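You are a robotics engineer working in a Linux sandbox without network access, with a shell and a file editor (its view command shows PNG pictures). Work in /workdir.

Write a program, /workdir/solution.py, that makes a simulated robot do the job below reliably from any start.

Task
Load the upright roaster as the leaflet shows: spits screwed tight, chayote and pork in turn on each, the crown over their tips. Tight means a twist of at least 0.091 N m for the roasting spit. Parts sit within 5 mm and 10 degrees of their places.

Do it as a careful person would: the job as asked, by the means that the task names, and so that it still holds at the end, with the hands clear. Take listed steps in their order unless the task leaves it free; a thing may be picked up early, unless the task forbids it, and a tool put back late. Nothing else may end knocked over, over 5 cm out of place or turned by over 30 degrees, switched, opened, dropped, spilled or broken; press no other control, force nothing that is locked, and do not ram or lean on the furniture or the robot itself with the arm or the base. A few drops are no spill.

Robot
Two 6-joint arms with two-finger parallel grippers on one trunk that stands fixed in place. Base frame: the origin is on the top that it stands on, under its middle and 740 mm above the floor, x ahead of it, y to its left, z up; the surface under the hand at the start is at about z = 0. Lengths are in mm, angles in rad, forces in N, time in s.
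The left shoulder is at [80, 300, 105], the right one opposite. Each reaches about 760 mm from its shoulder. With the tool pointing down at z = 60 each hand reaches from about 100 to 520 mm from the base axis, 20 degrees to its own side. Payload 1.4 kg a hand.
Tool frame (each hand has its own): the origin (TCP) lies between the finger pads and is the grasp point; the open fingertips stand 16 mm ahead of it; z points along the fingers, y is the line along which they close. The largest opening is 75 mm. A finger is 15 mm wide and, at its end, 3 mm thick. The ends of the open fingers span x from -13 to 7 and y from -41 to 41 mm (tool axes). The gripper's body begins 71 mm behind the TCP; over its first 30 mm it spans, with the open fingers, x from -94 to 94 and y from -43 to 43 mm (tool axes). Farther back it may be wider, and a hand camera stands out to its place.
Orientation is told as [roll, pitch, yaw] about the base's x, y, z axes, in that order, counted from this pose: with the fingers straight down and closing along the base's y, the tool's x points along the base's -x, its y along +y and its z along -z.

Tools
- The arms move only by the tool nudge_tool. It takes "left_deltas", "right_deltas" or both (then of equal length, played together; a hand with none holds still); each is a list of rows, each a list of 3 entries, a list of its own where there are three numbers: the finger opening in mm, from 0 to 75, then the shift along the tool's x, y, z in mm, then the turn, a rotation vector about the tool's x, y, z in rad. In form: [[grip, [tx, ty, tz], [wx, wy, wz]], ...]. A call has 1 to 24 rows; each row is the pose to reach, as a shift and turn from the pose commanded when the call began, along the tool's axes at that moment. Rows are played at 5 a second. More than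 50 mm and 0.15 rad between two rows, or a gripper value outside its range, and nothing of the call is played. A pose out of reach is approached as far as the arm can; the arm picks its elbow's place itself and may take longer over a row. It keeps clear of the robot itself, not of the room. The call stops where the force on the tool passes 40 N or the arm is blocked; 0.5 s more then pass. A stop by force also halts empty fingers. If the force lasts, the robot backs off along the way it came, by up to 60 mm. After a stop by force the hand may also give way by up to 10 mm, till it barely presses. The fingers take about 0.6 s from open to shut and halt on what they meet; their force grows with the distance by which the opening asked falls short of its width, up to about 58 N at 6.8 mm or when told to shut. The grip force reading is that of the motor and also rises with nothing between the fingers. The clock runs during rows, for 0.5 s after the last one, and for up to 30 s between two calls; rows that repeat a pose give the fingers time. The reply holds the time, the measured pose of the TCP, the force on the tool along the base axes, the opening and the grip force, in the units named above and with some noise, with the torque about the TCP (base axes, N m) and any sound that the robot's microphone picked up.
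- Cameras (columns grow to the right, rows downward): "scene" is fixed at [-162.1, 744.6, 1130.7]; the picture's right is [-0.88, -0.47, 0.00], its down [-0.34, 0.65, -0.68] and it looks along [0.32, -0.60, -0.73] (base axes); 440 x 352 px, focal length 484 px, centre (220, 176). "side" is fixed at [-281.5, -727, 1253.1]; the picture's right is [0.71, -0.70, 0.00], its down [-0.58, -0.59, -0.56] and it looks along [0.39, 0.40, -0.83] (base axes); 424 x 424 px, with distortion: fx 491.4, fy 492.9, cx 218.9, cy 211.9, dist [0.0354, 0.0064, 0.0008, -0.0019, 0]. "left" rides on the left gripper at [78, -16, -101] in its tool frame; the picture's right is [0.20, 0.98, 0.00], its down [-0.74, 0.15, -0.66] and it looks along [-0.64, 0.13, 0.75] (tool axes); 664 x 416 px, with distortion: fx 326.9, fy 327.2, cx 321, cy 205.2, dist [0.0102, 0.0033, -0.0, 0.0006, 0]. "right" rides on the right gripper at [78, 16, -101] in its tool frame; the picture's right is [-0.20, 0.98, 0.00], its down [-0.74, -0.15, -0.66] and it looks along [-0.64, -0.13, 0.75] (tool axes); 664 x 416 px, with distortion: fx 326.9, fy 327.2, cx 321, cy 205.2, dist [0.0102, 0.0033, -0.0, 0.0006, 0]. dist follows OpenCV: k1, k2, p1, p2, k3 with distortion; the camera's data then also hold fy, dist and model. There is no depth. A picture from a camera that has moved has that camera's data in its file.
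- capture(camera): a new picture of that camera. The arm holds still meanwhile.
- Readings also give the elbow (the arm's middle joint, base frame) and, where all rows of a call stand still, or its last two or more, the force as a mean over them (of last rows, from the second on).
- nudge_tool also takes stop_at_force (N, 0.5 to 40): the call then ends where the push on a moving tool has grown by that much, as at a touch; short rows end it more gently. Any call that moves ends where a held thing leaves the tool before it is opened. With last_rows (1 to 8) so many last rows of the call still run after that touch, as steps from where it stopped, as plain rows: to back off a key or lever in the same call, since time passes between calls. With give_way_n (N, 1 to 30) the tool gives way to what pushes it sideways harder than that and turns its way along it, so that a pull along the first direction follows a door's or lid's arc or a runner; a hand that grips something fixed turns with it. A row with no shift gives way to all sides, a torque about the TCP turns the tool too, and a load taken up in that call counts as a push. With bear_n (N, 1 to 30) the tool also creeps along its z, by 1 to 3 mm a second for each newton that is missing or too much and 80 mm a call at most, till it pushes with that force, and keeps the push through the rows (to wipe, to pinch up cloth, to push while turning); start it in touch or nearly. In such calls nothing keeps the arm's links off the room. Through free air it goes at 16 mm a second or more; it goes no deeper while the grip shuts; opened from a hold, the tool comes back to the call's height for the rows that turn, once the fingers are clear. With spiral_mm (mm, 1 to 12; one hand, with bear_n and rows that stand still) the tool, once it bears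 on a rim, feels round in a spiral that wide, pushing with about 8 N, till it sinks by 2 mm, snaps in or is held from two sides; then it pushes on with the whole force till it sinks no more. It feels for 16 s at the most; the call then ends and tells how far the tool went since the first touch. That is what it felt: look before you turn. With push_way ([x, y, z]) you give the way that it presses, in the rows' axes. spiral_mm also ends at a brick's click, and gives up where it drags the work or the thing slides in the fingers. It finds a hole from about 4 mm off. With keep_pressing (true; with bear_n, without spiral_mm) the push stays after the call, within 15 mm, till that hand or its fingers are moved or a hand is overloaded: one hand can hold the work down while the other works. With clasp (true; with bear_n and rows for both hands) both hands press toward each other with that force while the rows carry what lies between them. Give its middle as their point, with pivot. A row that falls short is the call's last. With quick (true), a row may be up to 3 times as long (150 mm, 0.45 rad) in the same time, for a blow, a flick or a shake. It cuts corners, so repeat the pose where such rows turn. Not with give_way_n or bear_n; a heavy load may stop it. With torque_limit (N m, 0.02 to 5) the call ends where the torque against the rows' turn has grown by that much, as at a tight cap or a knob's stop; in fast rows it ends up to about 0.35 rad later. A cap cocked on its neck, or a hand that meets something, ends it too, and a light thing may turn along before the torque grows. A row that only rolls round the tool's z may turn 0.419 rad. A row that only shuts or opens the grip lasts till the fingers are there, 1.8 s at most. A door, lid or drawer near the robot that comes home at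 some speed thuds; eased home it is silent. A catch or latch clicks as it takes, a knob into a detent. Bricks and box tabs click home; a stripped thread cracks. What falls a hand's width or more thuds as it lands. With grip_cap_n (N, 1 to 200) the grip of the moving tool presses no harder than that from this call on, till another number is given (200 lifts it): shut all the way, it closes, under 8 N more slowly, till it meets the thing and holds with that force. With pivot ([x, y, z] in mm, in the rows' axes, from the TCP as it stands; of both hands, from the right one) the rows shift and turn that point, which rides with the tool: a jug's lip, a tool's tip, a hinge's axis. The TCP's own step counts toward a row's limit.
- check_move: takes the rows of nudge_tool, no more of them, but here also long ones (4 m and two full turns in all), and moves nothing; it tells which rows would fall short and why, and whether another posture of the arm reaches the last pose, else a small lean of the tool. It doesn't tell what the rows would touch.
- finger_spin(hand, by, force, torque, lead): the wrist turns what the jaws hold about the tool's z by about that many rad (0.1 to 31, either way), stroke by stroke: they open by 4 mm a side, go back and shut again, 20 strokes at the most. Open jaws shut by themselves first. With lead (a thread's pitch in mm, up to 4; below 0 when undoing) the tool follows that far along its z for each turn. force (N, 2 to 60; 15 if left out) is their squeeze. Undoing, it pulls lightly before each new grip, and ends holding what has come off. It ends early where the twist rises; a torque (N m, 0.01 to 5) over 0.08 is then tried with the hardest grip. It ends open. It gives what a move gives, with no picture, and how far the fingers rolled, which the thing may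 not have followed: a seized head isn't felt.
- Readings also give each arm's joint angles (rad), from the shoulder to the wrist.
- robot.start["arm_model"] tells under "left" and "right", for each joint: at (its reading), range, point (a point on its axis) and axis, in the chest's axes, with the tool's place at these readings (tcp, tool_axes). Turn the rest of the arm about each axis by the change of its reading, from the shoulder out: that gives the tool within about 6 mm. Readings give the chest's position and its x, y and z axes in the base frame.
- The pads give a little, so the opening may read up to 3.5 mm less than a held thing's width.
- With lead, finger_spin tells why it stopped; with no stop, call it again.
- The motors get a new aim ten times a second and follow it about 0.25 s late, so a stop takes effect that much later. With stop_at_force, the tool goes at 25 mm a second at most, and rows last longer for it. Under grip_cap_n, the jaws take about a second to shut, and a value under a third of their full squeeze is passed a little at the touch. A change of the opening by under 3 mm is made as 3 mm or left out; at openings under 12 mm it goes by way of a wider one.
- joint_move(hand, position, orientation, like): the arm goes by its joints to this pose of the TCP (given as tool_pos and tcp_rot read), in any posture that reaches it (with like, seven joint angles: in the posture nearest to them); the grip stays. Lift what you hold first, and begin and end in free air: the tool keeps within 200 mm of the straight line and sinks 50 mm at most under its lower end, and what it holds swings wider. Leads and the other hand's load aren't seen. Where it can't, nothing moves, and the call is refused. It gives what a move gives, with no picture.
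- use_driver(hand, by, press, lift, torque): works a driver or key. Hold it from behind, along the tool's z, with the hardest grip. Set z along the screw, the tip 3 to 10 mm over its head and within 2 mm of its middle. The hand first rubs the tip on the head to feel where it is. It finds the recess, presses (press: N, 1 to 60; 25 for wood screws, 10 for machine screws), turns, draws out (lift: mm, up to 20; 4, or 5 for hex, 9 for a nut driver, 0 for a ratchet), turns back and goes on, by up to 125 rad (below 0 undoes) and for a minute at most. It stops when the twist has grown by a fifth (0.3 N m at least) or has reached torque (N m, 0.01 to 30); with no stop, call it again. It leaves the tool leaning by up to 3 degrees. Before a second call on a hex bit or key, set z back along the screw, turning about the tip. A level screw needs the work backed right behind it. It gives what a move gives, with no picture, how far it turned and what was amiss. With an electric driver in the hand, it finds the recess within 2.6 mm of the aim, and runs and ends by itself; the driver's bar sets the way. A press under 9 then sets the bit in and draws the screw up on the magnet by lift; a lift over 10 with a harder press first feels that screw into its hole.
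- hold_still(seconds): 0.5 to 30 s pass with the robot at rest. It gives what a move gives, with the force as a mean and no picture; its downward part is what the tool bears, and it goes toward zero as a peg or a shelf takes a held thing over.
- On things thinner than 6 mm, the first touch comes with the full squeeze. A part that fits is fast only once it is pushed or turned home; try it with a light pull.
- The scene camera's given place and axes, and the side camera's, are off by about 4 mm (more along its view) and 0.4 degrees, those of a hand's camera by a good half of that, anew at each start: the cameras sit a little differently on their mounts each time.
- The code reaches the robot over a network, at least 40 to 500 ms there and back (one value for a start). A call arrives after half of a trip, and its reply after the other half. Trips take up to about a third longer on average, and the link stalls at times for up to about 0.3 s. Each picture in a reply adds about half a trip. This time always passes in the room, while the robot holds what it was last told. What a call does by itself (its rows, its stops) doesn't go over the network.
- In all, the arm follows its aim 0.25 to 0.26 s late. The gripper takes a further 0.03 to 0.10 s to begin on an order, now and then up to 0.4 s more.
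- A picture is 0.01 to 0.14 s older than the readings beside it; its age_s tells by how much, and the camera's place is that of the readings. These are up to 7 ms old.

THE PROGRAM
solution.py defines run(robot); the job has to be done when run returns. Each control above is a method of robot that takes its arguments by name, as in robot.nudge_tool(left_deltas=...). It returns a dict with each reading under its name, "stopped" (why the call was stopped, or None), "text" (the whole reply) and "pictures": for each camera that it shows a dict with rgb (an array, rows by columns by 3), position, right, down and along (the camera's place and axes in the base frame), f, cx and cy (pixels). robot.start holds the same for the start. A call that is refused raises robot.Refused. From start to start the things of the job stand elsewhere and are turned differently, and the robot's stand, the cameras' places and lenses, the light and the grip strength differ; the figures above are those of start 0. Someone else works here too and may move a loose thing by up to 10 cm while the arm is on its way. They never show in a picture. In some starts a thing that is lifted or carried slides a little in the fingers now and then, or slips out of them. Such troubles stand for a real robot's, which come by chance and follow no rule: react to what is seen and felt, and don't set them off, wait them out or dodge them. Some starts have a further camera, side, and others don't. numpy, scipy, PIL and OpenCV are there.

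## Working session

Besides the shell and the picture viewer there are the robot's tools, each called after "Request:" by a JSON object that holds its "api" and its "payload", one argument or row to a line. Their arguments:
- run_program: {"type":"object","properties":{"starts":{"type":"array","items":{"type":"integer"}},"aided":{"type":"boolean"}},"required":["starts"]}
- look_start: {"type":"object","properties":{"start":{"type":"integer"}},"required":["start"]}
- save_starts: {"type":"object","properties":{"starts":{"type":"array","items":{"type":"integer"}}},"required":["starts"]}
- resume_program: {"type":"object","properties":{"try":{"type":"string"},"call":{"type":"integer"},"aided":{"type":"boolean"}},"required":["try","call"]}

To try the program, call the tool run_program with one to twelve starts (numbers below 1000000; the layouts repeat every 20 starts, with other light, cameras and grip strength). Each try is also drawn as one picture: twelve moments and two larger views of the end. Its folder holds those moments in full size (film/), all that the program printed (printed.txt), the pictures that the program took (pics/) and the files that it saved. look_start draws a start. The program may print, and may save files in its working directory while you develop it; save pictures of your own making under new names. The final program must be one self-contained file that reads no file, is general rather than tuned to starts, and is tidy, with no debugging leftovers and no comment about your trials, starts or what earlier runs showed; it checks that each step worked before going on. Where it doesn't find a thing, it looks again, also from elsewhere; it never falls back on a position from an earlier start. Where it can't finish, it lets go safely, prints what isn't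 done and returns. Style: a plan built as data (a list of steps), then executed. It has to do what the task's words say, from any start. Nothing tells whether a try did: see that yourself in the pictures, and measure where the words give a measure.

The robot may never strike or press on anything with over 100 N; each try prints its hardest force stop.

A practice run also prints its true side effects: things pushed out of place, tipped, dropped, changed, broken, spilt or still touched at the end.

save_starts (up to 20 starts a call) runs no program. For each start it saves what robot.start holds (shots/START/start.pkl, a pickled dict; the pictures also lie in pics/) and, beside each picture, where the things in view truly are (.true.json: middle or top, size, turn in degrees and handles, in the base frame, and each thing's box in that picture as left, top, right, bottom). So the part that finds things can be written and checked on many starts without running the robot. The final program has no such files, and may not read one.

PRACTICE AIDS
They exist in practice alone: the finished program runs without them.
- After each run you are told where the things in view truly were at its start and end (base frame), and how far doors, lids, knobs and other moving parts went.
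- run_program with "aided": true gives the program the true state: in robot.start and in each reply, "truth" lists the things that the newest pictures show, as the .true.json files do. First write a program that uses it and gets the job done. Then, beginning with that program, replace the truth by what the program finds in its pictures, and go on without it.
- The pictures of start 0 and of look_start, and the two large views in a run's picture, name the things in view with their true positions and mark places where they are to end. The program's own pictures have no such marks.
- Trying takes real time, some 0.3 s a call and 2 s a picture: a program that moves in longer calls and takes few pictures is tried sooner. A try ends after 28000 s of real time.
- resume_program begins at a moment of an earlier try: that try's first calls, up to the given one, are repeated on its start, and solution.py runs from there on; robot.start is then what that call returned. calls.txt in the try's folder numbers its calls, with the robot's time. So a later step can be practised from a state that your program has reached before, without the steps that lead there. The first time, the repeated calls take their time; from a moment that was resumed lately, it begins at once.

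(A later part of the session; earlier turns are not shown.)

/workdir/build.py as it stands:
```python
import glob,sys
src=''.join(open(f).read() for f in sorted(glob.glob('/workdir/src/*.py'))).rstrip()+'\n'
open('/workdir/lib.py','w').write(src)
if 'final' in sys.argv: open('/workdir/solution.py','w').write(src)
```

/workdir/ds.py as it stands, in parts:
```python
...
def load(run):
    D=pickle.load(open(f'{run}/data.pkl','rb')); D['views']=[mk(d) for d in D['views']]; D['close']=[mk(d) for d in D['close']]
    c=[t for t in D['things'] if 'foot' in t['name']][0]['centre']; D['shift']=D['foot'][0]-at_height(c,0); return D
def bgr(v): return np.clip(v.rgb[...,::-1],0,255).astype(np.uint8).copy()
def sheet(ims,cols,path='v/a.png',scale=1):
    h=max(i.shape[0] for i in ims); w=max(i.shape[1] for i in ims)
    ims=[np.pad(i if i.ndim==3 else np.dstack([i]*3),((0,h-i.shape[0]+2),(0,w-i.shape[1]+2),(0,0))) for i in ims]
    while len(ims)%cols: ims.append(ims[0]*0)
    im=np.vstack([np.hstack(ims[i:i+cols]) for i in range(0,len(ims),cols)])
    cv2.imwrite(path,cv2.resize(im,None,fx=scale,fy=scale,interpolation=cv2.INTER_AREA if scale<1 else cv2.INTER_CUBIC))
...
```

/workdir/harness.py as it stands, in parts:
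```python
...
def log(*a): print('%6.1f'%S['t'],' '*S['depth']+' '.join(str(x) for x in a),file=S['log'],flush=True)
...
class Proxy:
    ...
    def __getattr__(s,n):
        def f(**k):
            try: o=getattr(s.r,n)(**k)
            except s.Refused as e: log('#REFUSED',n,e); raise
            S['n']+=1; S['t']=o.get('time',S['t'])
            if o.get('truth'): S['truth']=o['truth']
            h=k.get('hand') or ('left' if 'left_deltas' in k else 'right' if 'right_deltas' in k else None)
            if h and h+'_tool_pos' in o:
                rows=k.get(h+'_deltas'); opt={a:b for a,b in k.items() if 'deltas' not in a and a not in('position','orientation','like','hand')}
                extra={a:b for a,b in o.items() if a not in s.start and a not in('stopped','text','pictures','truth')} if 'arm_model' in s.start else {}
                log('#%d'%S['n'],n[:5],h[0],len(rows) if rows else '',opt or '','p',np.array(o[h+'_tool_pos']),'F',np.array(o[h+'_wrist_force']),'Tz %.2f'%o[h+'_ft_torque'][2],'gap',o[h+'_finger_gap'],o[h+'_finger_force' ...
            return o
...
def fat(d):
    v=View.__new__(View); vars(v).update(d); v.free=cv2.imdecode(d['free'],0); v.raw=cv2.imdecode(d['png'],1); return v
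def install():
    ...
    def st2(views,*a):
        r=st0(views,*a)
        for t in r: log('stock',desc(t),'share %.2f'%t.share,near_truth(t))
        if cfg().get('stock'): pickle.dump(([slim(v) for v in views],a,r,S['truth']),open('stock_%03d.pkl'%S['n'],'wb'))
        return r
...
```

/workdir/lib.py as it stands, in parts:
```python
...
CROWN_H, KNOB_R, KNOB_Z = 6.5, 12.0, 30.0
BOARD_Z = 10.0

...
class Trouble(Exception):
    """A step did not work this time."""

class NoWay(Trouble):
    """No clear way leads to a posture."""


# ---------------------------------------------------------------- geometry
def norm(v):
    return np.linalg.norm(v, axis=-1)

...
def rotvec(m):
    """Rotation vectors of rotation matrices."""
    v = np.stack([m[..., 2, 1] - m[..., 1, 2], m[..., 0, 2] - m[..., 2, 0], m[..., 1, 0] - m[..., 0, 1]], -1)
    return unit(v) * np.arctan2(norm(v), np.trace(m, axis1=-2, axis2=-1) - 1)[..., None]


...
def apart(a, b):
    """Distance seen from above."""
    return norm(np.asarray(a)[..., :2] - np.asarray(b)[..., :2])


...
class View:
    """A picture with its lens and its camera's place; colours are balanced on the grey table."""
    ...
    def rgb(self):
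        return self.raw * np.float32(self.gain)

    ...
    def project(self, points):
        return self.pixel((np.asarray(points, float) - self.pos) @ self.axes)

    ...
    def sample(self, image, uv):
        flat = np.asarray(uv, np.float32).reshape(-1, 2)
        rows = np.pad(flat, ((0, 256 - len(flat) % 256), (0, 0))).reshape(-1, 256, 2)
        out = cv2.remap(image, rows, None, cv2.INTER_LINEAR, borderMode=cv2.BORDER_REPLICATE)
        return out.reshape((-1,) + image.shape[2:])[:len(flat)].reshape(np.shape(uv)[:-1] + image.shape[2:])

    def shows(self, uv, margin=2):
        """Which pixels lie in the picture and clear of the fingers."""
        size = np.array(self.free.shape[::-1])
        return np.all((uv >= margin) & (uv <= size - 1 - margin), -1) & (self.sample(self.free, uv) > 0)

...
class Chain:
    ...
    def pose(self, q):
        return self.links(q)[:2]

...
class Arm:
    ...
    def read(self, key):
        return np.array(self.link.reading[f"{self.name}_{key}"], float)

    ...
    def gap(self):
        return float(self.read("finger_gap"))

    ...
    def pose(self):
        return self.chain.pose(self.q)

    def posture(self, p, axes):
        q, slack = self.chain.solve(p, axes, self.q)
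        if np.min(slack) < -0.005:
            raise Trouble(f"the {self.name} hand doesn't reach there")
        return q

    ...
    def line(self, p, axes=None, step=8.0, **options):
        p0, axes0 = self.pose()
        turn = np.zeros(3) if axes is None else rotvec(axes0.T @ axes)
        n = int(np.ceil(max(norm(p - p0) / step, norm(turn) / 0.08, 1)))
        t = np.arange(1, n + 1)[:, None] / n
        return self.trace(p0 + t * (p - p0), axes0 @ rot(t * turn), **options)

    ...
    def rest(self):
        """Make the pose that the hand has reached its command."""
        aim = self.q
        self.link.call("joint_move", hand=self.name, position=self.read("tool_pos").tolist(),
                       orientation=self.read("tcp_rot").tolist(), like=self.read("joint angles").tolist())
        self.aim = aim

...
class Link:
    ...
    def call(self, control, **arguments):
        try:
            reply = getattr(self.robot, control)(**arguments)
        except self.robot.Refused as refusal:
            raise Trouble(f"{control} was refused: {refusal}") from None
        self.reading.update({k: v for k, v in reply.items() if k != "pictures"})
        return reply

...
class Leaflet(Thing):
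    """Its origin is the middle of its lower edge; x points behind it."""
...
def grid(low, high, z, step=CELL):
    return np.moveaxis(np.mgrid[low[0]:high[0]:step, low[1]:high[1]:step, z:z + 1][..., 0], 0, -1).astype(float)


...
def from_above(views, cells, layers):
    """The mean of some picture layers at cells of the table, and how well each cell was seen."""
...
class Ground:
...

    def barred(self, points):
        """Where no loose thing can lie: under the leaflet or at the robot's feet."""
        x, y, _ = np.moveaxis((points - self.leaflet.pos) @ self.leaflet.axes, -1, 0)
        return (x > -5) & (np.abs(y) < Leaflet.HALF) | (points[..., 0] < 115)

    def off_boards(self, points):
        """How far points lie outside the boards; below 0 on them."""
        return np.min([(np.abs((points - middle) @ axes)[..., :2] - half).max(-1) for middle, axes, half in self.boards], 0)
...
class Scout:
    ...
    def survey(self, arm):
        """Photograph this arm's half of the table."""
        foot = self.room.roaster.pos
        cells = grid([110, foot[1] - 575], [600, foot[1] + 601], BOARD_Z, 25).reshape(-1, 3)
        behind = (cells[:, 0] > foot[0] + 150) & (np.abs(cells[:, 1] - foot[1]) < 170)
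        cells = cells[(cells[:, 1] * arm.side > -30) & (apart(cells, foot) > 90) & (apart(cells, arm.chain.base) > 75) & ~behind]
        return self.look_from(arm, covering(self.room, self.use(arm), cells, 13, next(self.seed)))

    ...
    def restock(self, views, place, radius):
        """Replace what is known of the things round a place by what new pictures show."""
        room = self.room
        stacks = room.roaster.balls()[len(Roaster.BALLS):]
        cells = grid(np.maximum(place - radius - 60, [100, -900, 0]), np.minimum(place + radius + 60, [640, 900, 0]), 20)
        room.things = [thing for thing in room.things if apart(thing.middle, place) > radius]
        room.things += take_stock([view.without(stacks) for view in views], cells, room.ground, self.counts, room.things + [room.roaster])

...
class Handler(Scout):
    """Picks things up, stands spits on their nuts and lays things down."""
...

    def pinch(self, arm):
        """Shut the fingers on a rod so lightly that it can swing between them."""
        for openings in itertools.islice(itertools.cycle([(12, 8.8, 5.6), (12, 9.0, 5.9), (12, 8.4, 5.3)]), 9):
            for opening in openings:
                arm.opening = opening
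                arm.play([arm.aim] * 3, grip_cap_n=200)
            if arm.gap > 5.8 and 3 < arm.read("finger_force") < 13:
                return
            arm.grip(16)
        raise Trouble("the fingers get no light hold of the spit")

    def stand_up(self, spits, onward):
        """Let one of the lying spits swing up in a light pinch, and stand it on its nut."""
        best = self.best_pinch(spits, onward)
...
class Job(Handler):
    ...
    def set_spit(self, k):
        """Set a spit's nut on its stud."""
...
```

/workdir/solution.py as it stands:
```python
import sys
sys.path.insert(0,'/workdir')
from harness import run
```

```bash
cd /workdir; grep -v '^ *[0-9.]* *#' runs/026_start22/log.txt | head -60 | cut -c1-220; sed -n '/=== step 1/,$p' runs/026_start22/log.txt | cut -c1-230 | head -60
```

```text
   0.0 === step 0 find the roaster and its parts call 0
   0.0 > take_bearings
   0.0  > find_roaster
   5.7  > calibrate left True
  36.6   calibrated left 10 misfit 0.65 roast@[389.   44.6   0. ] tilt0 yaw34 vs truth [ 2.  -1.4  0. ] tilt0 yaw-176 offsets [-0.1  0.5 -0.6 -0.3 -0.7 -2.2]
  36.6  < calibrate [view5,view7,view9] cpu2.1
  36.6  > survey left
  77.1  < survey [view25,view27,view29] cpu1.2
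  77.1  > calibrate right False
 112.9   calibrated right 10 misfit 0.49 roast@[389.   44.6   0. ] tilt0 yaw34 vs truth [ 2.  -1.4  0. ] tilt0 yaw-176 offsets [-0.2  0.4 -0.2 -1.1 -1.2  3.2]
 112.9  < calibrate [view53,view55,view57] cpu2.1
 112.9  > survey right
 150.7  < survey [view73,view75,view77] cpu1.0
 150.7  > restock [view5,view7,view9] [389.   44.6   0. ] 620
 150.7   stock chayo@[163.7 414.8   8.5] tilt0 yaw-0 share 0.65 vs truth [-1.3  2.8 -0.5] tilt0 yaw106
 150.7   stock chayo@[238.6 478.6  18.5] tilt0 yaw-0 share 0.64 vs truth [ 0.6  3.6 -0.5] tilt0 yaw-25
 150.7   stock chayo@[188.8 258.2  14.2] tilt19 yaw0 share 0.62 vs truth [ 0.8  0.2 -0.8] tilt20 yaw63
 150.7   stock chayo@[259.7 273.   18.5] tilt0 yaw-0 share 0.59 vs truth [ 1.7  0.  -0.5] tilt0 yaw103
 150.7   stock pork @[ 395.3 -181.8   18.5] tilt0 yaw-0 share 0.59 vs truth [ 2.3 -1.8 -0.5] tilt0 yaw-105
 150.7   stock chayo@[179.9 193.9   8.5] tilt0 yaw0 share 0.59 vs truth [-0.1 -0.1 -0.5] tilt0 yaw2
 150.7   stock chayo@[254.  354.9  18.5] tilt0 yaw-0 share 0.57 vs truth [ 1.   3.9 -0.5] tilt0 yaw149
 150.7   stock pork @[ 291.  -363.9   18.5] tilt0 yaw0 share 0.57 vs truth [-0.  -2.9 -0.5] tilt0 yaw-172
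 150.7   stock pork @[ 325.5 -163.7   18.5] tilt0 yaw0 share 0.54 vs truth [ 1.5 -3.7 -0.5] tilt0 yaw-90
 150.7   stock crown@[ 504.3 -244.    10. ] tilt0 yaw76 share 0.49 vs truth [-4.7  5.   0. ] tilt0 yaw-135
 150.7   stock spit@[321.1 316.1  25.4] tilt96 yaw22 share 0.46 vs truth [ 1.8  0.9 -0.5] tilt97 yaw81
 150.7   stock pork @[ 295.2 -601.7    8.5] tilt0 yaw-0 share 0.32 
 150.7   stock spit@[ 278.  -552.8    8.2] tilt93 yaw-148 share 0.26 
 150.7  < restock None cpu20.3
 150.7 < take_bearings None cpu27.8
 150.7 === step 1 set spit 1 on its stud call 94
 150.7 > set_spit 0
 150.7  > fetch Spit 0
 150.7   > loose Spit
 150.7   < loose [spit@[321.1 316.1  25.4] tilt96 yaw22,spit@[ 278.  -552.8    8.2] tilt93 yaw-148] cpu0.0
 150.7   > best_hold [] {right,left}
 150.7   > stand_up [spit@[321.1 316.1  25.4] tilt96 yaw22,spit@[ 278.  -552.8    8.2] tilt93 yaw-148] {right,left}
 150.7    > best_pinch [spit@[321.1 316.1  25.4] tilt96 yaw22,spit@[ 278.  -552.8    8.2] tilt93 yaw-148] {right,left}
 150.7    < best_pinch [left,spit@[321.1 316.1  25.4] tilt96 yaw22,20] cpu0.3
 176.9    > peek left [410.6 352.   66.2] arr arr
 179.7    < peek view97 cpu0.1
 179.7    > sight spit@[321.1 316.1  25.4] tilt96 yaw22 view97 [[4,4,0],[0,0,3]]
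 179.7     fit fits/097_001_spit spit@[318.4 316.7  25.4] tilt96 yaw21 moved [-2.7  0.6  0. ] turn [-0.   0.  -0.7] share 0.28 vs truth [-0.7  0.8 -0.5] tilt97 yaw81
 181.4    > settle [408.3 351.6  56.2] arr [ 0.  0. 11.]
 183.8    > lower [408.3 351.6  26.2] arr 8.00 5.00
 188.9    < lower 2.90 cpu0.0
 190.0    > pinch left
 200.3    < pinch TROUBLE the left hand was stopped: stopped in row 3 (left hand): the held thing left the tool; the commanded pose is now the measured one
 200.3   < stand_up TROUBLE the left hand was stopped: stopped in row 3 (left hand): the held thing left the tool; the commanded pose is now the measured one
 200.3  < fetch TROUBLE the left hand was stopped: stopped in row 3 (left hand): the held thing left the tool; the commanded pose is now the measured one
 200.3 < set_spit TROUBLE the left hand was stopped: stopped in row 3 (left hand): the held thing left the tool; the commanded pose is now the measured one
 200.3 > recover
 203.4  > look_round [360.  331.7   0. ]
 216.1   > restock [view116,view118,view121] [360.  331.7   0. ] 130.00
 216.1    stock chayo@[254.6 352.9  18.5] tilt0 yaw0 share 0.63 vs truth [ 1.6  1.9 -0.5] tilt0 yaw149
 216.1    stock chayo@[260.5 273.4  18.5] tilt0 yaw0 share 0.63 vs truth [ 2.5  0.4 -0.5] tilt0 yaw103
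 216.1    stock spit@[321.5 318.   26.4] tilt96 yaw21 share 0.45 vs truth [2.6 1.7 0.6] tilt97 yaw80
 216.1    stock spit@[368.9 272.7  25.8] tilt96 yaw-22 share 0.42 
 216.1    stock spit@[396.2 468.4  27.2] tilt104 yaw165 share 0.31 vs truth [ 3.6  1.1 -1.4] tilt103 yaw128
 216.1   < restock None cpu3.8
 216.1  < look_round None cpu4.6
 150.7 === step 1 set spit 1 on its stud call 94
 150.7 > set_spit 0
 150.7  > fetch Spit 0
 150.7   > loose Spit
 150.7   < loose [spit@[321.1 316.1  25.4] tilt96 yaw22,spit@[ 278.  -552.8    8.2] tilt93 yaw-148] cpu0.0
 150.7   > best_hold [] {right,left}
 150.7   > stand_up [spit@[321.1 316.1  25.4] tilt96 yaw22,spit@[ 278.  -552.8    8.2] tilt93 yaw-148] {right,left}
 150.7    > best_pinch [spit@[321.1 316.1  25.4] tilt96 yaw22,spit@[ 278.  -552.8    8.2] tilt93 yaw-148] {right,left}
 150.7    < best_pinch [left,spit@[321.1 316.1  25.4] tilt96 yaw22,20] cpu0.3
 176.9    #95 nudge r 17  p [ 192.7 -489.9  152. ] F [-1.4  1.8 -1.4] Tz -0.04 gap 75.1 0.1  {'left_mean force': [-0.24, 0.27, 0.25], 'right_mean force': [-1.2, 1.58, -1.67], "right joints allow a turn about the tool's z of": [2.2
 176.9    > peek left [410.6 352.   66.2] arr arr
 179.7     #96 nudge l 11  p [400.9 323.4  65.2] F [-4.  -0.4 -0.9] Tz -0.01 gap 75.1 0.0  {'left_mean force': [-2.78, -0.76, -0.87], 'right_mean force': [-0.63, 1.48, -1.22], "left joints allow a turn about the tool's z of": [2.4
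 179.7    < peek view97 cpu0.1
 179.7    > sight spit@[321.1 316.1  25.4] tilt96 yaw22 view97 [[4,4,0],[0,0,3]]
 179.7     fit fits/097_001_spit spit@[318.4 316.7  25.4] tilt96 yaw21 moved [-2.7  0.6  0. ] turn [-0.   0.  -0.7] share 0.28 vs truth [-0.7  0.8 -0.5] tilt97 yaw81
 181.4    #98 nudge l 4  p [407.  348.2  52.6] F [4.3 0.3 0.2] Tz 0.03 gap 19.4 0.0  {'left_mean force': [3.33, 0.46, -0.15], 'right_mean force': [-0.72, 1.15, -1.46], "left joints allow a turn about the tool's z of": [2.269, -1.7
 181.4    > settle [408.3 351.6  56.2] arr [ 0.  0. 11.]
 182.6     #99 nudge l 3  p [407.6 349.4  52.7] F [ 0.7  0.  -0.5] Tz 0.04 gap 19.4 0.1  {'left_mean force': [2.42, 0.27, -0.15], 'right_mean force': [-0.59, 1.45, -1.23], "left joints allow a turn about the tool's z of": [2.269, 
 183.8     #100 nudge l 3  p [408.1 350.4  52.3] F [ 1.2  0.2 -0.4] Tz 0.00 gap 19.4 0.1  {'left_mean force': [2.37, 0.19, -0.45], 'right_mean force': [-0.55, 0.91, -0.98], "left joints allow a turn about the tool's z of": [2.269,
 183.8    > lower [408.3 351.6  26.2] arr 8.00 5.00
 185.5     #101 nudge l 5 {'stop_at_force': 8} p [407.3 350.5  32.9] F [-0.5  0.   0.9] Tz 0.02 gap 19.4 0.0  {"left joints allow a turn about the tool's z of": [2.269, -1.745]}
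 188.2     #102 nudge l 14 {'stop_at_force': 4} p [407.2 350.3  25.7] F [-2.5 -0.3  1. ] Tz -0.01 gap 19.4 0.0 stopped in row 10 (left hand): the force on the tool changed by as much as was asked; the commanded pose now lies on th
 188.9     #103 joint l   p [407.2 350.   25.9] F [ 1.  -0.9 -0.1] Tz -0.03 gap 19.4 0.1  
 188.9    < lower 2.90 cpu0.0
 190.0    #104 nudge l 2  p [407.5 350.1  26.5] F [-1.9 -0.7 -2.3] Tz -0.01 gap 19.4 0.0  {"left joints allow a turn about the tool's z of": [2.269, -1.745]}
 190.0    > pinch left
 191.4     #105 nudge l 3 {'grip_cap_n': 200} p [407.5 350.5  26.5] F [ 1.7 -0.1 -0.6] Tz -0.03 gap 11.6 0.0  {'left_mean force': [1.72, 0.04, -0.32], 'right_mean force': [-0.06, 0.25, 0.0], "left joints allow a turn about the too
 192.8     #106 nudge l 3 {'grip_cap_n': 200} p [407.7 350.1  26.5] F [-2.2  0.4 -0.6] Tz 0.02 gap 9.2 0.1  {'left_mean force': [-0.23, -0.07, -0.85], 'right_mean force': [-0.14, 0.0, 0.24], "left joints allow a turn about the too
 194.0     #107 nudge l 3 {'grip_cap_n': 200} p [407.7 350.2  26.6] F [-1.1 -0.4  0.2] Tz 0.03 gap 6.1 43.7  {'left_mean force': [0.95, -0.01, -0.19], 'right_mean force': [-0.22, 0.44, -0.18], "left joints allow a turn about the t
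 195.2     #108 nudge l 2 {'grip_cap_n': 200} p [407.6 350.5  26.7] F [2.4 0.5 0. ] Tz 0.02 gap 16.0 0.0  {'left_mean force': [1.7, 0.06, -0.4], 'right_mean force': [0.03, 0.18, 0.08], "left joints allow a turn about the tool's z 
 196.4     #109 nudge l 3 {'grip_cap_n': 200} p [407.7 350.2  26.7] F [-0.8  0.  -0.1] Tz 0.00 gap 12.2 0.0  {'left_mean force': [0.19, -0.17, -0.69], 'right_mean force': [-0.11, -0.13, -0.12], "left joints allow a turn about the 
 197.6     #110 nudge l 3 {'grip_cap_n': 200} p [407.6 350.5  26.8] F [2.7 0.5 0.7] Tz 0.01 gap 8.2 0.0  {'left_mean force': [1.76, 0.27, -0.37], 'right_mean force': [-0.34, 0.27, 0.07], "left joints allow a turn about the tool's 
 199.2     #111 nudge l 3 {'grip_cap_n': 200} p [407.6 350.5  26.8] F [2.1 0.1 0.6] Tz -0.02 gap 6.8 2.4 stopped in row 3 (left hand): the held thing left the tool; the commanded pose is now the measured one {'left_mean force': [1
 200.3     #112 joint l   p [407.7 350.3  26.6] F [ 1.3  0.3 -0.2] Tz 0.01 gap 6.1 42.7 stopped (left hand): the held thing left the tool; the commanded pose is now the measured one {'stopped (left hand)': 'the held thing left the
 200.3    < pinch TROUBLE the left hand was stopped: stopped in row 3 (left hand): the held thing left the tool; the commanded pose is now the measured one
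 200.3   < stand_up TROUBLE the left hand was stopped: stopped in row 3 (left hand): the held thing left the tool; the commanded pose is now the measured one
 200.3  < fetch TROUBLE the left hand was stopped: stopped in row 3 (left hand): the held thing left the tool; the commanded pose is now the measured one
 200.3 < set_spit TROUBLE the left hand was stopped: stopped in row 3 (left hand): the held thing left the tool; the commanded pose is now the measured one
 200.3 > recover
 201.5  #113 nudge l 2 {'grip_cap_n': 200} p [407.7 350.3  26.5] F [ 1.   0.  -0.3] Tz 0.00 gap 16.0 0.1  {'left_mean force': [0.62, -0.04, -0.33], 'right_mean force': [0.02, 0.27, -0.05], "left joints allow a turn about the tool'
 203.4  #114 nudge l 6  p [409.1 350.3  66.2] F [ 2.4 -0.3 -1. ] Tz 0.01 gap 16.0 0.1  {"left joints allow a turn about the tool's z of": [2.269, -1.745]}
 203.4  > look_round [360.  331.7   0. ]
 206.9   #115 nudge l 11  p [350.3 290.4 198.5] F [ 0.9 -0.1  0.8] Tz 0.01 gap 75.1 0.0  {'left_mean force': [1.64, 0.69, 1.43], 'right_mean force': [-0.23, 0.04, -0.17], "left joints allow a turn about the tool's z of": [3.316, -
 208.9   #117 nudge l 6  p [265.6 273.1 202.4] F [1.  0.3 0.3] Tz -0.01 gap 75.1 0.0  {'left_mean force': [0.34, -0.26, 0.62], 'right_mean force': [-0.16, 0.21, -0.02], "left joints allow a turn about the tool's z of": [3.84, -0.6
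 214.5   #119 nudge l 24  p [338.5 400.9 198.2] F [-1.4 -0.9 -2.4] Tz 0.05 gap 75.1 0.1  {"left joints allow a turn about the tool's z of": [0.349, -3.84]}
 216.1   #120 nudge l 5  p [364.  406.5 204.1] F [-2.3 -1.3 -1.1] Tz 0.05 gap 75.1 0.0  {'left_mean force': [-2.03, -0.55, -1.44], 'right_mean force': [-0.11, 0.05, 0.08], "left joints allow a turn about the tool's z of": [0.0, -4
 216.1   > restock [view116,view118,view121] [360.  331.7   0. ] 130.00
 216.1    stock chayo@[254.6 352.9  18.5] tilt0 yaw0 share 0.63 vs truth [ 1.6  1.9 -0.5] tilt0 yaw149
 216.1    stock chayo@[260.5 273.4  18.5] tilt0 yaw0 share 0.63 vs truth [ 2.5  0.4 -0.5] tilt0 yaw103
 216.1    stock spit@[321.5 318.   26.4] tilt96 yaw21 share 0.45 vs truth [2.6 1.7 0.6] tilt97 yaw80
 216.1    stock spit@[368.9 272.7  25.8] tilt96 yaw-22 share 0.42 
 216.1    stock spit@[396.2 468.4  27.2] tilt104 yaw165 share 0.31 vs truth [ 3.6  1.1 -1.4] tilt103 yaw128
 216.1   < restock None cpu3.8
 216.1  < look_round None cpu4.6
 216.1 < recover None cpu4.7
```

```bash
cd /workdir; sed -i "s/if a not in s.start and a not in('stopped','text','pictures','truth')} if 'arm_model' in s.start else {}/if not any(w in a for w in ('mean force','allow a turn','stopped','text','pictures','truth','time','_tool_pos','tcp_rot','wrist_force','ft_torque','finger_','joint angles','elbow','chest'))}/" harness.py
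cat > t30.py <<'E'
from harness import *
from ds import sheet,bgr
V,a,r,T=pickle.load(open('runs/026_start22/stock_0094.pkl','rb')); V=[fat(v) for v in V]
ims=[]
for v in V[23:]:
    im=bgr(v); im[v.free==0]//=3; cv2.putText(im,str(v.n),(5,25),0,1,(0,255,255),2); ims.append(im)
sheet(ims,5,scale=.5)
E
python3 t30.py
cat > x_pinch.py <<'E'
from harness import *
def main(job,log,S):
    def pinch(self,arm):
        link=arm.link
        def rows(gs):
            o=link.call('nudge_tool',**{arm.name+'_deltas':[[g,[0,0,0],[0,0,0]] for g in gs]})
            return '%.1f/%.0f%s'%(o[arm.name+'_finger_gap'],o[arm.name+'_finger_force'],'!' if o['stopped'] else '')
        seqs=[[12,12,8.8,8.8,5.6,5.6,5.6],[12,12,9,9,5.9,5.9,5.9],[12.5,12.5,9.3,9.3,6.1,6.1,6.1],[5.6]*5,[6.0]*5,[6.3]*5,[6.6]*5,[10,10,10,6,6,6,6],[12,12,12,6,6,6,6],[14,12,10,8,7,6.5,6,6,6]]
        for s in seqs:
            out=[]
            for rep in range(5):
                rows([16,16,16]); out.append(rows(s)+','+rows([s[-1]]*3)+','+rows([s[-1]]*3))
            print(s,*out)
        rows([16,16,16])
        raise SystemExit
    Handler.pinch=pinch
    try: job.set_spit(0)
    except SystemExit: pass
E
echo '{"resume":["026_start22",94],"script":"x_pinch"}' > cfg.json
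```

```text
Traceback (most recent call last):
  File "/workdir/t30.py", line 3, in <module>
    V,a,r,T=pickle.load(open('runs/026_start22/stock_0094.pkl','rb')); V=[fat(v) for v in V]
                        ~~~~^^^^^^^^^^^^^^^^^^^^^^^^^^^^^^^^^^^^^^^^
FileNotFoundError: [Errno 2] No such file or directory: 'runs/026_start22/stock_0094.pkl'
```

Request:
{"api": "resume_program", "payload": {
  "try": "runs/026_start22",
  "call": 94,
  "aided": true
}}

```text
start 22: the program ran to its end; ended at 151 s after 0 calls; force stops 0; side effects: none; picture: runs/027_start22/film.png
truly, at the start (base frame, mm): roaster foot middle [387.0, 46.0, 11.0], turned -176.0 degrees; chayote round middle [238.0, 475.0, 19.0], turned -25.0 degrees; pork round middle [199.0, -327.0, 19.0], turned 166.0 degrees; chayote round middle [253.0, 351.0, 19.0], turned 149.0 degrees; pork round middle [324.0, -160.0, 19.0], turned -90.0 degrees; chayote round middle [165.0, 412.0, 9.0], turned 106.0 degrees; pork round middle [158.0, -207.0, 9.0], turned -154.0 degrees; chayote round middle [258.0, 273.0, 19.0], turned 103.0 degrees; pork round middle [393.0, -180.0, 19.0], turned -105.0 degrees; chayote round middle [180.0, 194.0, 9.0], turned 2.0 degrees; pork round middle [291.0, -361.0, 19.0], turned -172.0 degrees; chayote round middle [188.0, 258.0, 15.0], turned 63.0 degrees; pork round middle [355.0, -312.0, 19.0], turned 37.0 degrees; roaster crown middle [509.0, -249.0, 25.0], turned -135.0 degrees; roasting spit middle [340.0, 481.0, 15.0], turned 128.0 degrees; roasting spit middle [371.0, 336.0, 20.0], turned 81.0 degrees
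truly, at the end (base frame, mm): roaster foot middle [387.0, 46.0, 11.0], turned -176.0 degrees; chayote round middle [238.0, 475.0, 19.0], turned -25.0 degrees; pork round middle [199.0, -327.0, 19.0], turned 166.0 degrees; chayote round middle [253.0, 351.0, 19.0], turned 149.0 degrees; pork round middle [324.0, -160.0, 19.0], turned -90.0 degrees; chayote round middle [165.0, 412.0, 9.0], turned 106.0 degrees; pork round middle [158.0, -207.0, 9.0], turned -154.0 degrees; chayote round middle [258.0, 273.0, 19.0], turned 103.0 degrees; pork round middle [393.0, -180.0, 19.0], turned -105.0 degrees; chayote round middle [180.0, 194.0, 9.0], turned 2.0 degrees; pork round middle [291.0, -361.0, 19.0], turned -172.0 degrees; chayote round middle [188.0, 258.0, 15.0], turned 63.0 degrees; pork round middle [355.0, -312.0, 19.0], turned 37.0 degrees; roaster crown middle [509.0, -249.0, 25.0], turned -135.0 degrees; roasting spit middle [340.0, 481.0, 15.0], turned 128.0 degrees; roasting spit middle [371.0, 336.0, 20.0], turned 81.0 degrees

  File "/workdir/harness.py", line 97, in run
    if 'arm_model' in robot.start: job,first=Job(rb),0; S['truth']=robot.start.get('truth',[])
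                                             ~~~^^^^
  File "/workdir/lib.py", line 1515, in __init__
    super().__init__(robot)
    ~~~~~~~~~~~~~~~~^^^^^^^
  File "/workdir/lib.py", line 1360, in __init__
    self.arms = [Arm(self.link, name) for name in HANDS]
                 ~~~^^^^^^^^^^^^^^^^^
  File "/workdir/lib.py", line 390, in __init__
    self.lens = View(start["pictures"][name])
                     ~~~~~~~~~~~~~~~~~^^^^^^
KeyError: 'left'
```

```bash
cd /workdir; ls -la runs/026_start22 | head -20; sed -i "s/if 'arm_model' in robot.start: job,first/if robot.start['time']<0.01: job,first/" harness.py
```

```text
total 25052
drwxr-xr-x  5 agent agent     4096 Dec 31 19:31 .
drwxr-xr-x 41 agent agent     4096 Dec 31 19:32 ..
-rw-r--r--  1 agent agent     2462 Jan  1  1970 calls.txt
-rw-r--r--  1 agent agent  3225806 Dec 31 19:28 ck_0000.pkl
-rw-r--r--  1 agent agent  3230619 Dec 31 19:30 ck_0094.pkl
drwxr-xr-x  2 agent agent     4096 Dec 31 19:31 film
-rw-r--r--  1 agent agent  1443552 Jan  1  1970 film.png
drwxr-xr-x  2 agent agent     4096 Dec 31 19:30 fits
-rw-r--r--  1 agent agent    21681 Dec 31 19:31 log.txt
drwxr-xr-x  2 agent agent     4096 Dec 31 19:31 pics
-rw-r--r--  1 agent agent      206 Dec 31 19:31 printed.txt
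-rw-r--r--  1 agent agent       65 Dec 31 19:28 solution.py
-rw-r--r--  1 agent agent 16337301 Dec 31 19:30 stock_094.pkl
-rw-r--r--  1 agent agent  1345307 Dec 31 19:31 stock_121.pkl
```

Request:
{"api": "resume_program", "payload": {
  "try": "runs/026_start22",
  "call": 94
}}

```text
start 22: the program ran to its end; ended at 467 s after 211 calls; force stops 0; side effects: none; picture: runs/028_start22/film.png
truly, at the start (base frame, mm): roaster foot middle [387.0, 46.0, 11.0], turned -176.0 degrees; chayote round middle [238.0, 475.0, 19.0], turned -25.0 degrees; pork round middle [199.0, -327.0, 19.0], turned 166.0 degrees; chayote round middle [253.0, 351.0, 19.0], turned 149.0 degrees; pork round middle [324.0, -160.0, 19.0], turned -90.0 degrees; chayote round middle [165.0, 412.0, 9.0], turned 106.0 degrees; pork round middle [158.0, -207.0, 9.0], turned -154.0 degrees; chayote round middle [258.0, 273.0, 19.0], turned 103.0 degrees; pork round middle [393.0, -180.0, 19.0], turned -105.0 degrees; chayote round middle [180.0, 194.0, 9.0], turned 2.0 degrees; pork round middle [291.0, -361.0, 19.0], turned -172.0 degrees; chayote round middle [188.0, 258.0, 15.0], turned 63.0 degrees; pork round middle [355.0, -312.0, 19.0], turned 37.0 degrees; roaster crown middle [509.0, -249.0, 25.0], turned -135.0 degrees; roasting spit middle [340.0, 481.0, 15.0], turned 128.0 degrees; roasting spit middle [371.0, 336.0, 20.0], turned 81.0 degrees
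truly, at the end (base frame, mm): roaster foot middle [387.0, 46.0, 11.0], turned -176.0 degrees; chayote round middle [238.0, 475.0, 19.0], turned -25.0 degrees; pork round middle [199.0, -327.0, 19.0], turned 166.0 degrees; chayote round middle [253.0, 351.0, 19.0], turned 149.0 degrees; pork round middle [324.0, -160.0, 19.0], turned -90.0 degrees; chayote round middle [165.0, 412.0, 9.0], turned 106.0 degrees; pork round middle [158.0, -207.0, 9.0], turned -154.0 degrees; chayote round middle [258.0, 273.0, 19.0], turned 103.0 degrees; pork round middle [393.0, -180.0, 19.0], turned -105.0 degrees; pork round middle [291.0, -361.0, 19.0], turned -172.0 degrees; chayote round middle [187.0, 258.0, 15.0], turned 63.0 degrees; pork round middle [355.0, -312.0, 19.0], turned 37.0 degrees; roaster crown middle [509.0, -249.0, 25.0], turned -135.0 degrees; roasting spit middle [340.0, 481.0, 15.0], turned 128.0 degrees; roasting spit middle [372.0, 338.0, 20.0], turned 80.0 degrees; roasting spit middle [417.0, 251.0, 20.0], turned 37.0 degrees
[12, 12, 8.8, 8.8, 5.6, 5.6, 5.6] 6.5/7,6.5/7,6.5/7 6.5/7,6.5/7,6.5/7 6.5/8,6.5/8,6.5/7 6.5/7,6.5/7,6.5/8 6.5/7,6.5/8,6.5/7
[12, 12, 9, 9, 5.9, 5.9, 5.9] 5.8/41,5.8/41,5.8/40 6.8/5,6.8/5,6.8/5 5.8/42,5.8/42,5.8/42 6.5/6,6.5/6,6.5/6 6.5/7,6.5/7,6.5/7
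[12.5, 12.5, 9.3, 9.3, 6.1, 6.1, 6.1] 6.5/6,6.5/6,6.5/7 5.8/42,5.8/41,5.8/42 6.5/6,6.5/6,6.5/6 6.5/6,6.5/6,6.5/6 5.8/42,5.8/41,5.8/41
[5.6, 5.6, 5.6, 5.6, 5.6] 5.8/43,5.8/43,5.8/43 5.8/43,5.8/43,5.8/43 5.8/44,5.8/44,5.8/44 5.8/43,5.8/43,5.8/44 5.8/44,5.8/43,5.8/44
[6.0, 6.0, 6.0, 6.0, 6.0] 6.8/4,6.8/4,6.8/4 6.5/6,6.5/7,6.5/6 6.5/6,6.5/6,6.5/7 6.5/7,6.5/7,6.5/6 6.5/7,6.5/6,6.5/7
[6.3, 6.3, 6.3, 6.3, 6.3] 7.1/0,7.1/0,7.1/0 6.8/2,6.8/1,6.8/2 6.8/5,6.8/5,6.8/5 6.5/7,6.5/6,6.5/6 7.1/0,7.1/0,7.1/0
[6.6, 6.6, 6.6, 6.6, 6.6] 6.8/2,6.8/1,6.8/2 7.5/0,7.5/0,7.5/0 7.1/0,7.1/0,7.1/0 6.8/2,6.8/2,6.8/2 7.5/0,7.5/0,7.5/0
[10, 10, 10, 6, 6, 6, 6] 5.8/42!,5.8/42,5.8/42 5.8/42,5.8/42,5.8/42 5.8/42,5.8/42,5.8/42 6.5/6,6.5/6,6.5/6 5.8/42!,5.8/42,5.8/42
[12, 12, 12, 6, 6, 6, 6] 6.8/4,6.8/4,6.8/4 6.5/6,6.5/6,6.5/6 6.5/7,6.5/7,6.5/7 6.5/7,6.5/7,6.5/7 6.5/7,6.5/7,6.5/7
[14, 12, 10, 8, 7, 6.5, 6, 6, 6] 7.1/0,7.1/0,7.1/0 5.8/43,5.8/42,5.8/42 6.5/6,6.5/6,6.5/6 7.1/0,7.1/0,7.1/0 5.8/41,5.8/42,5.8/42
```

```bash
cd /workdir; sed -i 's/stock_0094/stock_094/' t30.py; python3 t30.py
```

```text
(no output)
```

View /workdir/v/a.png

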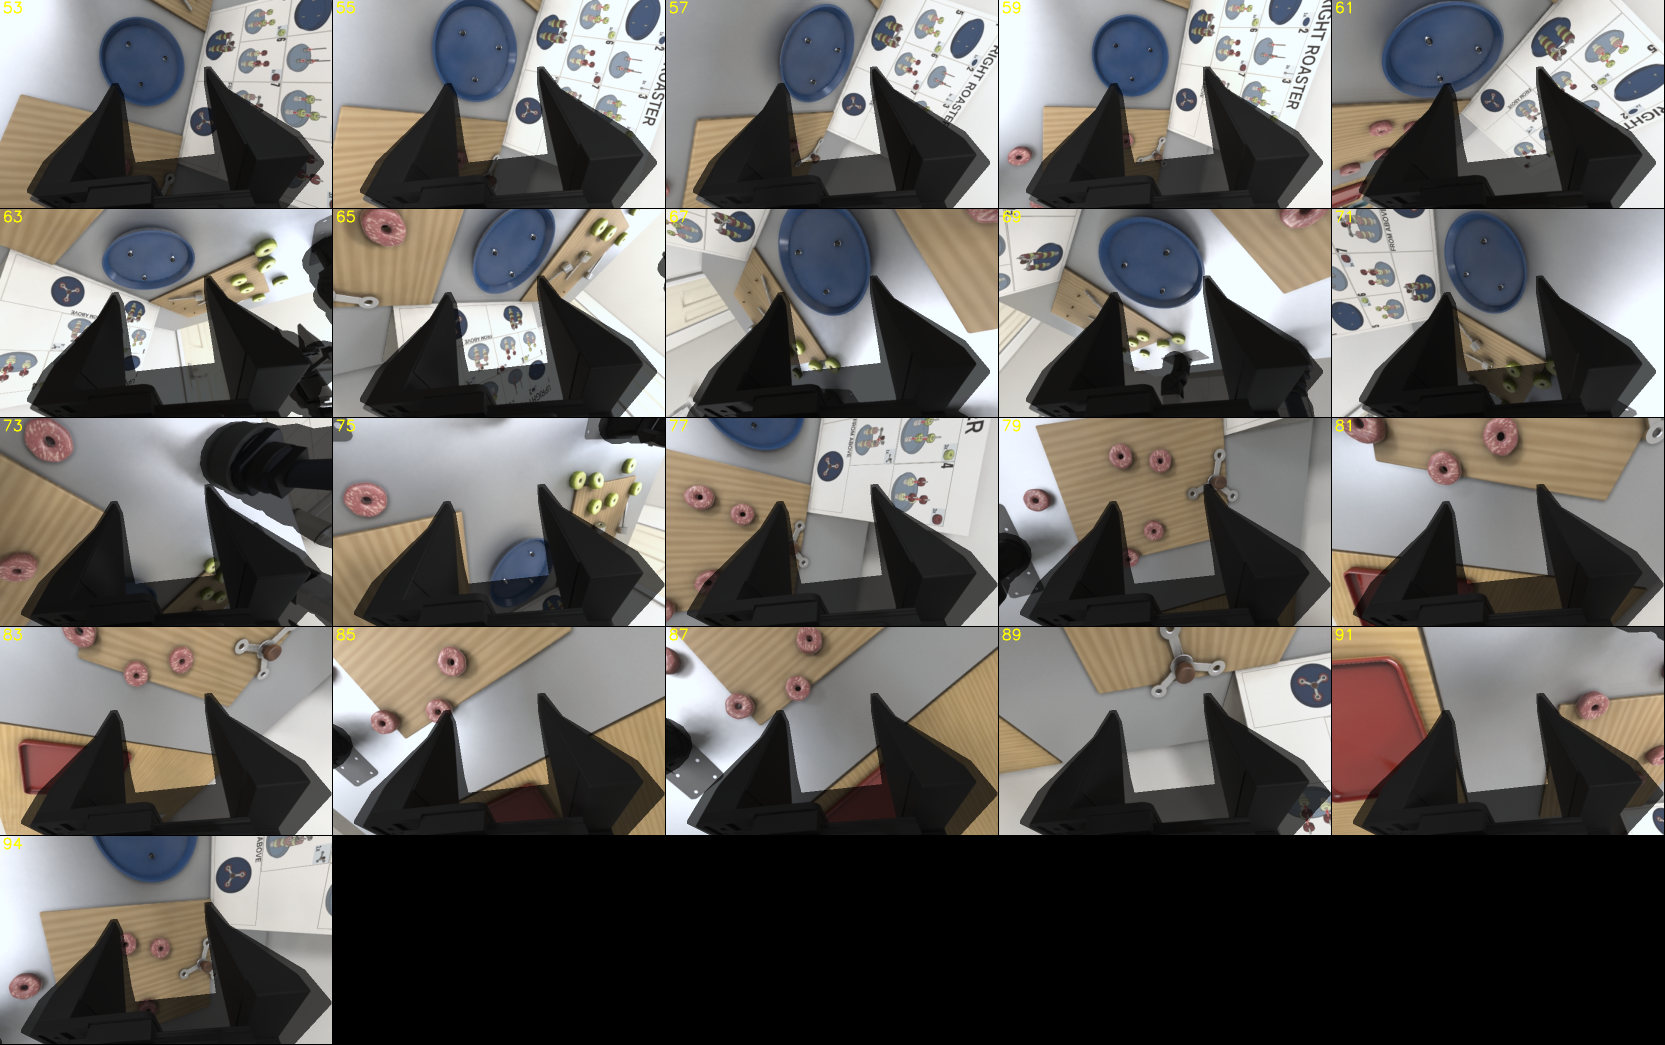

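```bash
cd /workdir; cat > t31.py <<'E'
from harness import *
from ds import sheet,bgr
V,a,r,T=pickle.load(open('runs/026_start22/stock_094.pkl','rb')); V=[fat(v) for v in V]
cells=grid([0,-900],[700,900],10)
L,w=from_above(V,cells,lambda v:[v.rgb[...,i] for i in (2,1,0)])
im=np.clip(np.moveaxis(L,0,-1),0,255).astype(np.uint8)[::-1,::-1].copy()
ims=[cv2.resize(im,None,fx=1.5,fy=1.5)]
for s in (2,0,3,7,11,14):
    st=pickle.load(open(f'shots/{s}/start.pkl','rb')); v=View(st['pictures']['scene'])
    cells=grid([0,-900],[700,900],0,4); im=np.clip(v.sample(v.rgb,v.project(cells)),0,255).astype(np.uint8)[::-1,::-1,::-1].copy()
    im[~v.shows(v.project(cells))[::-1,::-1]]=0
    for y in (-600,-300,0,300,600): cv2.line(im,((900-y)//4,0),((900-y)//4,8),(0,0,255),1)
    ims.append(im)
top=ims[0]; sheet(ims[1:],2); b=cv2.imread('v/a.png'); cv2.imwrite('v/a.png',np.vstack([top,b[:,:900]]))
E
python3 t31.py; python3 - <<'E'
import json,glob
import numpy as np
for s in range(20):
    T={}
    for f in glob.glob(f'/workdir/shots/{s}/**/*.true.json',recursive=True):
        d=json.load(open(f)); d=d if isinstance(d,list) else d.get('things',d)
        for t in d: T[(t['name'],tuple(t['centre']))]=t
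    f=[k[1] for k in T if 'foot' in k[0]][0]
    P=np.array([k[1] for k in T if any(w in k[0] for w in('round','spit','crown'))])
    print(s,f[:2],'x',P[:,0].min(),P[:,0].max(),'y',P[:,1].min(),P[:,1].max(),'rel',P[:,1].min()-f[1],P[:,1].max()-f[1],{k[0] for k in T if not any(w in k[0] for w in('round','spit','crown','foot'))})
E
```

```text
0 (337.0, -151.0) x 150.0 495.0 y -543.0 289.0 rel -392.0 440.0 set()
1 (349.0, 18.0) x 156.0 496.0 y -415.0 405.0 rel -433.0 387.0 set()
2 (387.0, 46.0) x 158.0 509.0 y -361.0 481.0 rel -407.0 435.0 set()
3 (335.0, -100.0) x 156.0 446.0 y -520.0 340.0 rel -420.0 440.0 set()
4 (344.0, 55.0) x 148.0 533.0 y -333.0 460.0 rel -388.0 405.0 set()
5 (344.0, -45.0) x 151.0 540.0 y -420.0 359.0 rel -375.0 404.0 set()
6 (338.0, -52.0) x 161.0 460.0 y -469.0 367.0 rel -417.0 419.0 set()
7 (361.0, -103.0) x 155.0 519.0 y -500.0 275.0 rel -397.0 378.0 set()
8 (365.0, -171.0) x 180.0 513.0 y -583.0 273.0 rel -412.0 444.0 set()
9 (344.0, -145.0) x 149.0 519.0 y -554.0 347.0 rel -409.0 492.0 set()
10 (339.0, 195.0) x 95.0 416.0 y -208.0 622.0 rel -403.0 427.0 set()
11 (344.0, -45.0) x 161.0 514.0 y -446.0 337.0 rel -401.0 382.0 set()
12 (344.0, 155.0) x 152.0 457.0 y -240.0 580.0 rel -395.0 425.0 set()
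13 (392.0, 58.0) x 147.0 534.0 y -359.0 478.0 rel -417.0 420.0 set()
14 (355.0, -252.0) x 148.0 539.0 y -620.0 170.0 rel -368.0 422.0 set()
15 (398.0, -258.0) x 149.0 496.0 y -652.0 173.0 rel -394.0 431.0 set()
16 (351.0, -49.0) x 153.0 457.0 y -448.0 376.0 rel -399.0 425.0 set()
17 (389.0, -105.0) x 144.0 519.0 y -514.0 327.0 rel -409.0 432.0 set()
18 (344.0, -145.0) x 154.0 493.0 y -581.0 291.0 rel -436.0 436.0 set()
19 (363.0, -47.0) x 147.0 449.0 y -461.0 378.0 rel -414.0 425.0 set()
```

View /workdir/v/a.png

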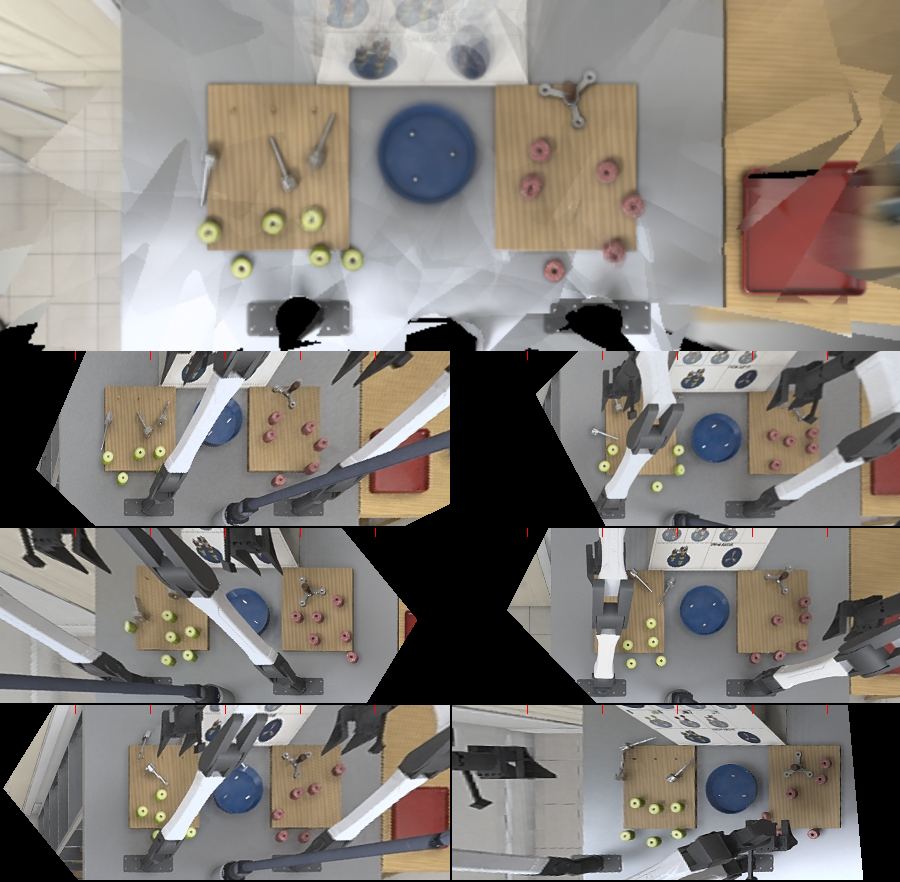

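```bash
cd /workdir; cat > ed.py <<'E'
"""ed(file, old, new)"""
import glob
def ed(old,new,count=1):
    hits=[f for f in sorted(glob.glob('/workdir/src/*.py')) if old in open(f).read()]
    assert len(hits)==1,(hits,old[:80])
    s=open(hits[0]).read(); assert s.count(old)==count,(s.count(old),old[:80])
    open(hits[0],'w').write(s.replace(old,new))
def method(name,new,indent=4):
    """replace a whole def"""
    import re
    pad=' '*indent; pat=re.compile(r'^%sdef %s\(.*?(?=^%s(?:def |@)|^\S|\Z)'%(pad,name,pad) if indent else r'^def %s\(.*?(?=^\S|\Z)'%name,re.S|re.M)
    hits=[(f,m) for f in sorted(glob.glob('/workdir/src/*.py')) for m in [list(pat.finditer(open(f).read()))] if m]
    assert len(hits)==1 and len(hits[0][1])==1,(name,hits)
    f,(m,)=hits[0]; s=open(f).read(); old=m.group(0); tail=old[len(old.rstrip('\n')):]
    open(f,'w').write(s[:m.start()]+(new.strip('\n')+tail if new.strip() else tail[2:])+s[m.end():])
E
python3 - <<'E'
from ed import *
method('barred','''
    def barred(self, points):
        """Where no loose thing can lie: under the leaflet, off the table or at the robot's feet."""
        x, y, _ = np.moveaxis((points - self.leaflet.pos) @ self.leaflet.axes, -1, 0)
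        feet = (points[..., 0] < 110) & (np.abs(np.abs(points[..., 1]) - 300) < 110) | (apart(points, 0 * Z) < 90)
        return (x > -5) & (np.abs(y) < Leaflet.HALF) | (np.abs(points[..., 1] - self.foot.pos[1]) > TABLE_HALF) | feet
''')
ed("BOARD_Z = 10.0","BOARD_Z, TABLE_HALF = 10.0, 555.0")
ed("[100, -900, 0]","[40, -900, 0]")
ed("cells = grid([110, foot[1] - 575], [600, foot[1] + 601], BOARD_Z, 25)","cells = grid([90, foot[1] - 525], [580, foot[1] + 526], BOARD_Z, 25)")
method('pinch','''
    def pinch(self, arm):
        """Shut the fingers on a rod so lightly that it can swing between them."""
        ways = [[6.0] * 5, [12, 12, 8.8, 8.8, 5.6, 5.6, 5.6], [12, 12, 12, 6.0, 6.0, 6.0, 6.0], [6.3] * 5, [12, 12, 8.4, 8.4, 5.3, 5.3, 5.3]]
        for openings in ways * 3:
            with contextlib.suppress(Slipped):
                arm.work_fingers(openings)
                arm.work_fingers(openings[-1:] * 2)
                if arm.gap > 5.5 and 3 < arm.read("finger_force") < 12:
                    return
            arm.grip(16)
        raise Trouble("the fingers get no light hold of the spit")
''')
ed('''class NoWay(Trouble):
    """No clear way leads to a posture."""
''','''class NoWay(Trouble):
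    """No clear way leads to a posture."""


class Slipped(Trouble):
    """The fingers have lost their hold."""
''')
method('play','''
    def send(self, rows, **options):
        """Play rows. Tells whether a stop that was asked for ended them early."""
        reply = self.link.call("nudge_tool", **{self.name + "_deltas": rows}, **options)
        why = str(reply["stopped"] or "")
        if "left the tool" in why:
            self.aim = self.q
            raise Slipped(f"the {self.name} hand lost its hold")
        if why or "out of reach" in reply["text"]:
            self.rest()
            if "as was asked" not in why:
                raise Trouble(f"the {self.name} hand was stopped: {why or 'out of reach'}")
        return bool(why)

    def play(self, postures, **options):
        """Send postures as rows."""
        lo, hi = self.chain.range.T
        postures = np.clip(postures, lo + 0.003, hi - 0.003)
        for first in range(0, len(postures), 24):
            part = postures[first:first + 24]
            (p0, axes0), (p, axes) = self.nominal.pose(self.aim), self.nominal.pose(part)
            if self.send([[float(self.opening), a.tolist(), b.tolist()] for a, b in zip((p - p0) @ axes0, rotvec(axes0.T @ axes))], **options):
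                return True
            self.aim = part[-1]
        return False
''')
method('grip','''
    def work_fingers(self, openings, newtons=200):
        self.opening = openings[-1]
        self.send([[float(opening), [0, 0, 0], [0, 0, 0]] for opening in openings], grip_cap_n=newtons)

    def grip(self, opening, newtons=200):
        """Open or shut the fingers where they stand; gives the gap."""
        self.work_fingers([opening] * (2 if opening > self.gap else 6), newtons)
        return self.gap
''')
E
python3 build.py; echo '{"last":2,"tries":1,"stock":1}' > cfg.json; python3 -c "import harness"; sed -i "s/'stock_%03d.pkl'/'stock_%04d.pkl'/" harness.py
cat > lg.sh <<'E'
#!/bin/bash
# lg.sh run step [-a]: log from step on
f=$(ls -d /workdir/runs/$1* | tail -1)/log.txt
if [ "$3" = "-a" ]; then sed -n "/=== step $2 /,\$p" $f; else sed -n "/=== step $2 /,\$p" $f | grep -v '^ *[0-9.]* *#[0-9]'; fi | sed 's/; the commanded.*//; s/stopped in row/STOP/; s/the force on the tool changed by as much as was asked/touch/; s/  */ /g' | cut -c1-${W:-190}
E
chmod +x lg.sh
```

```text
(no output)
```

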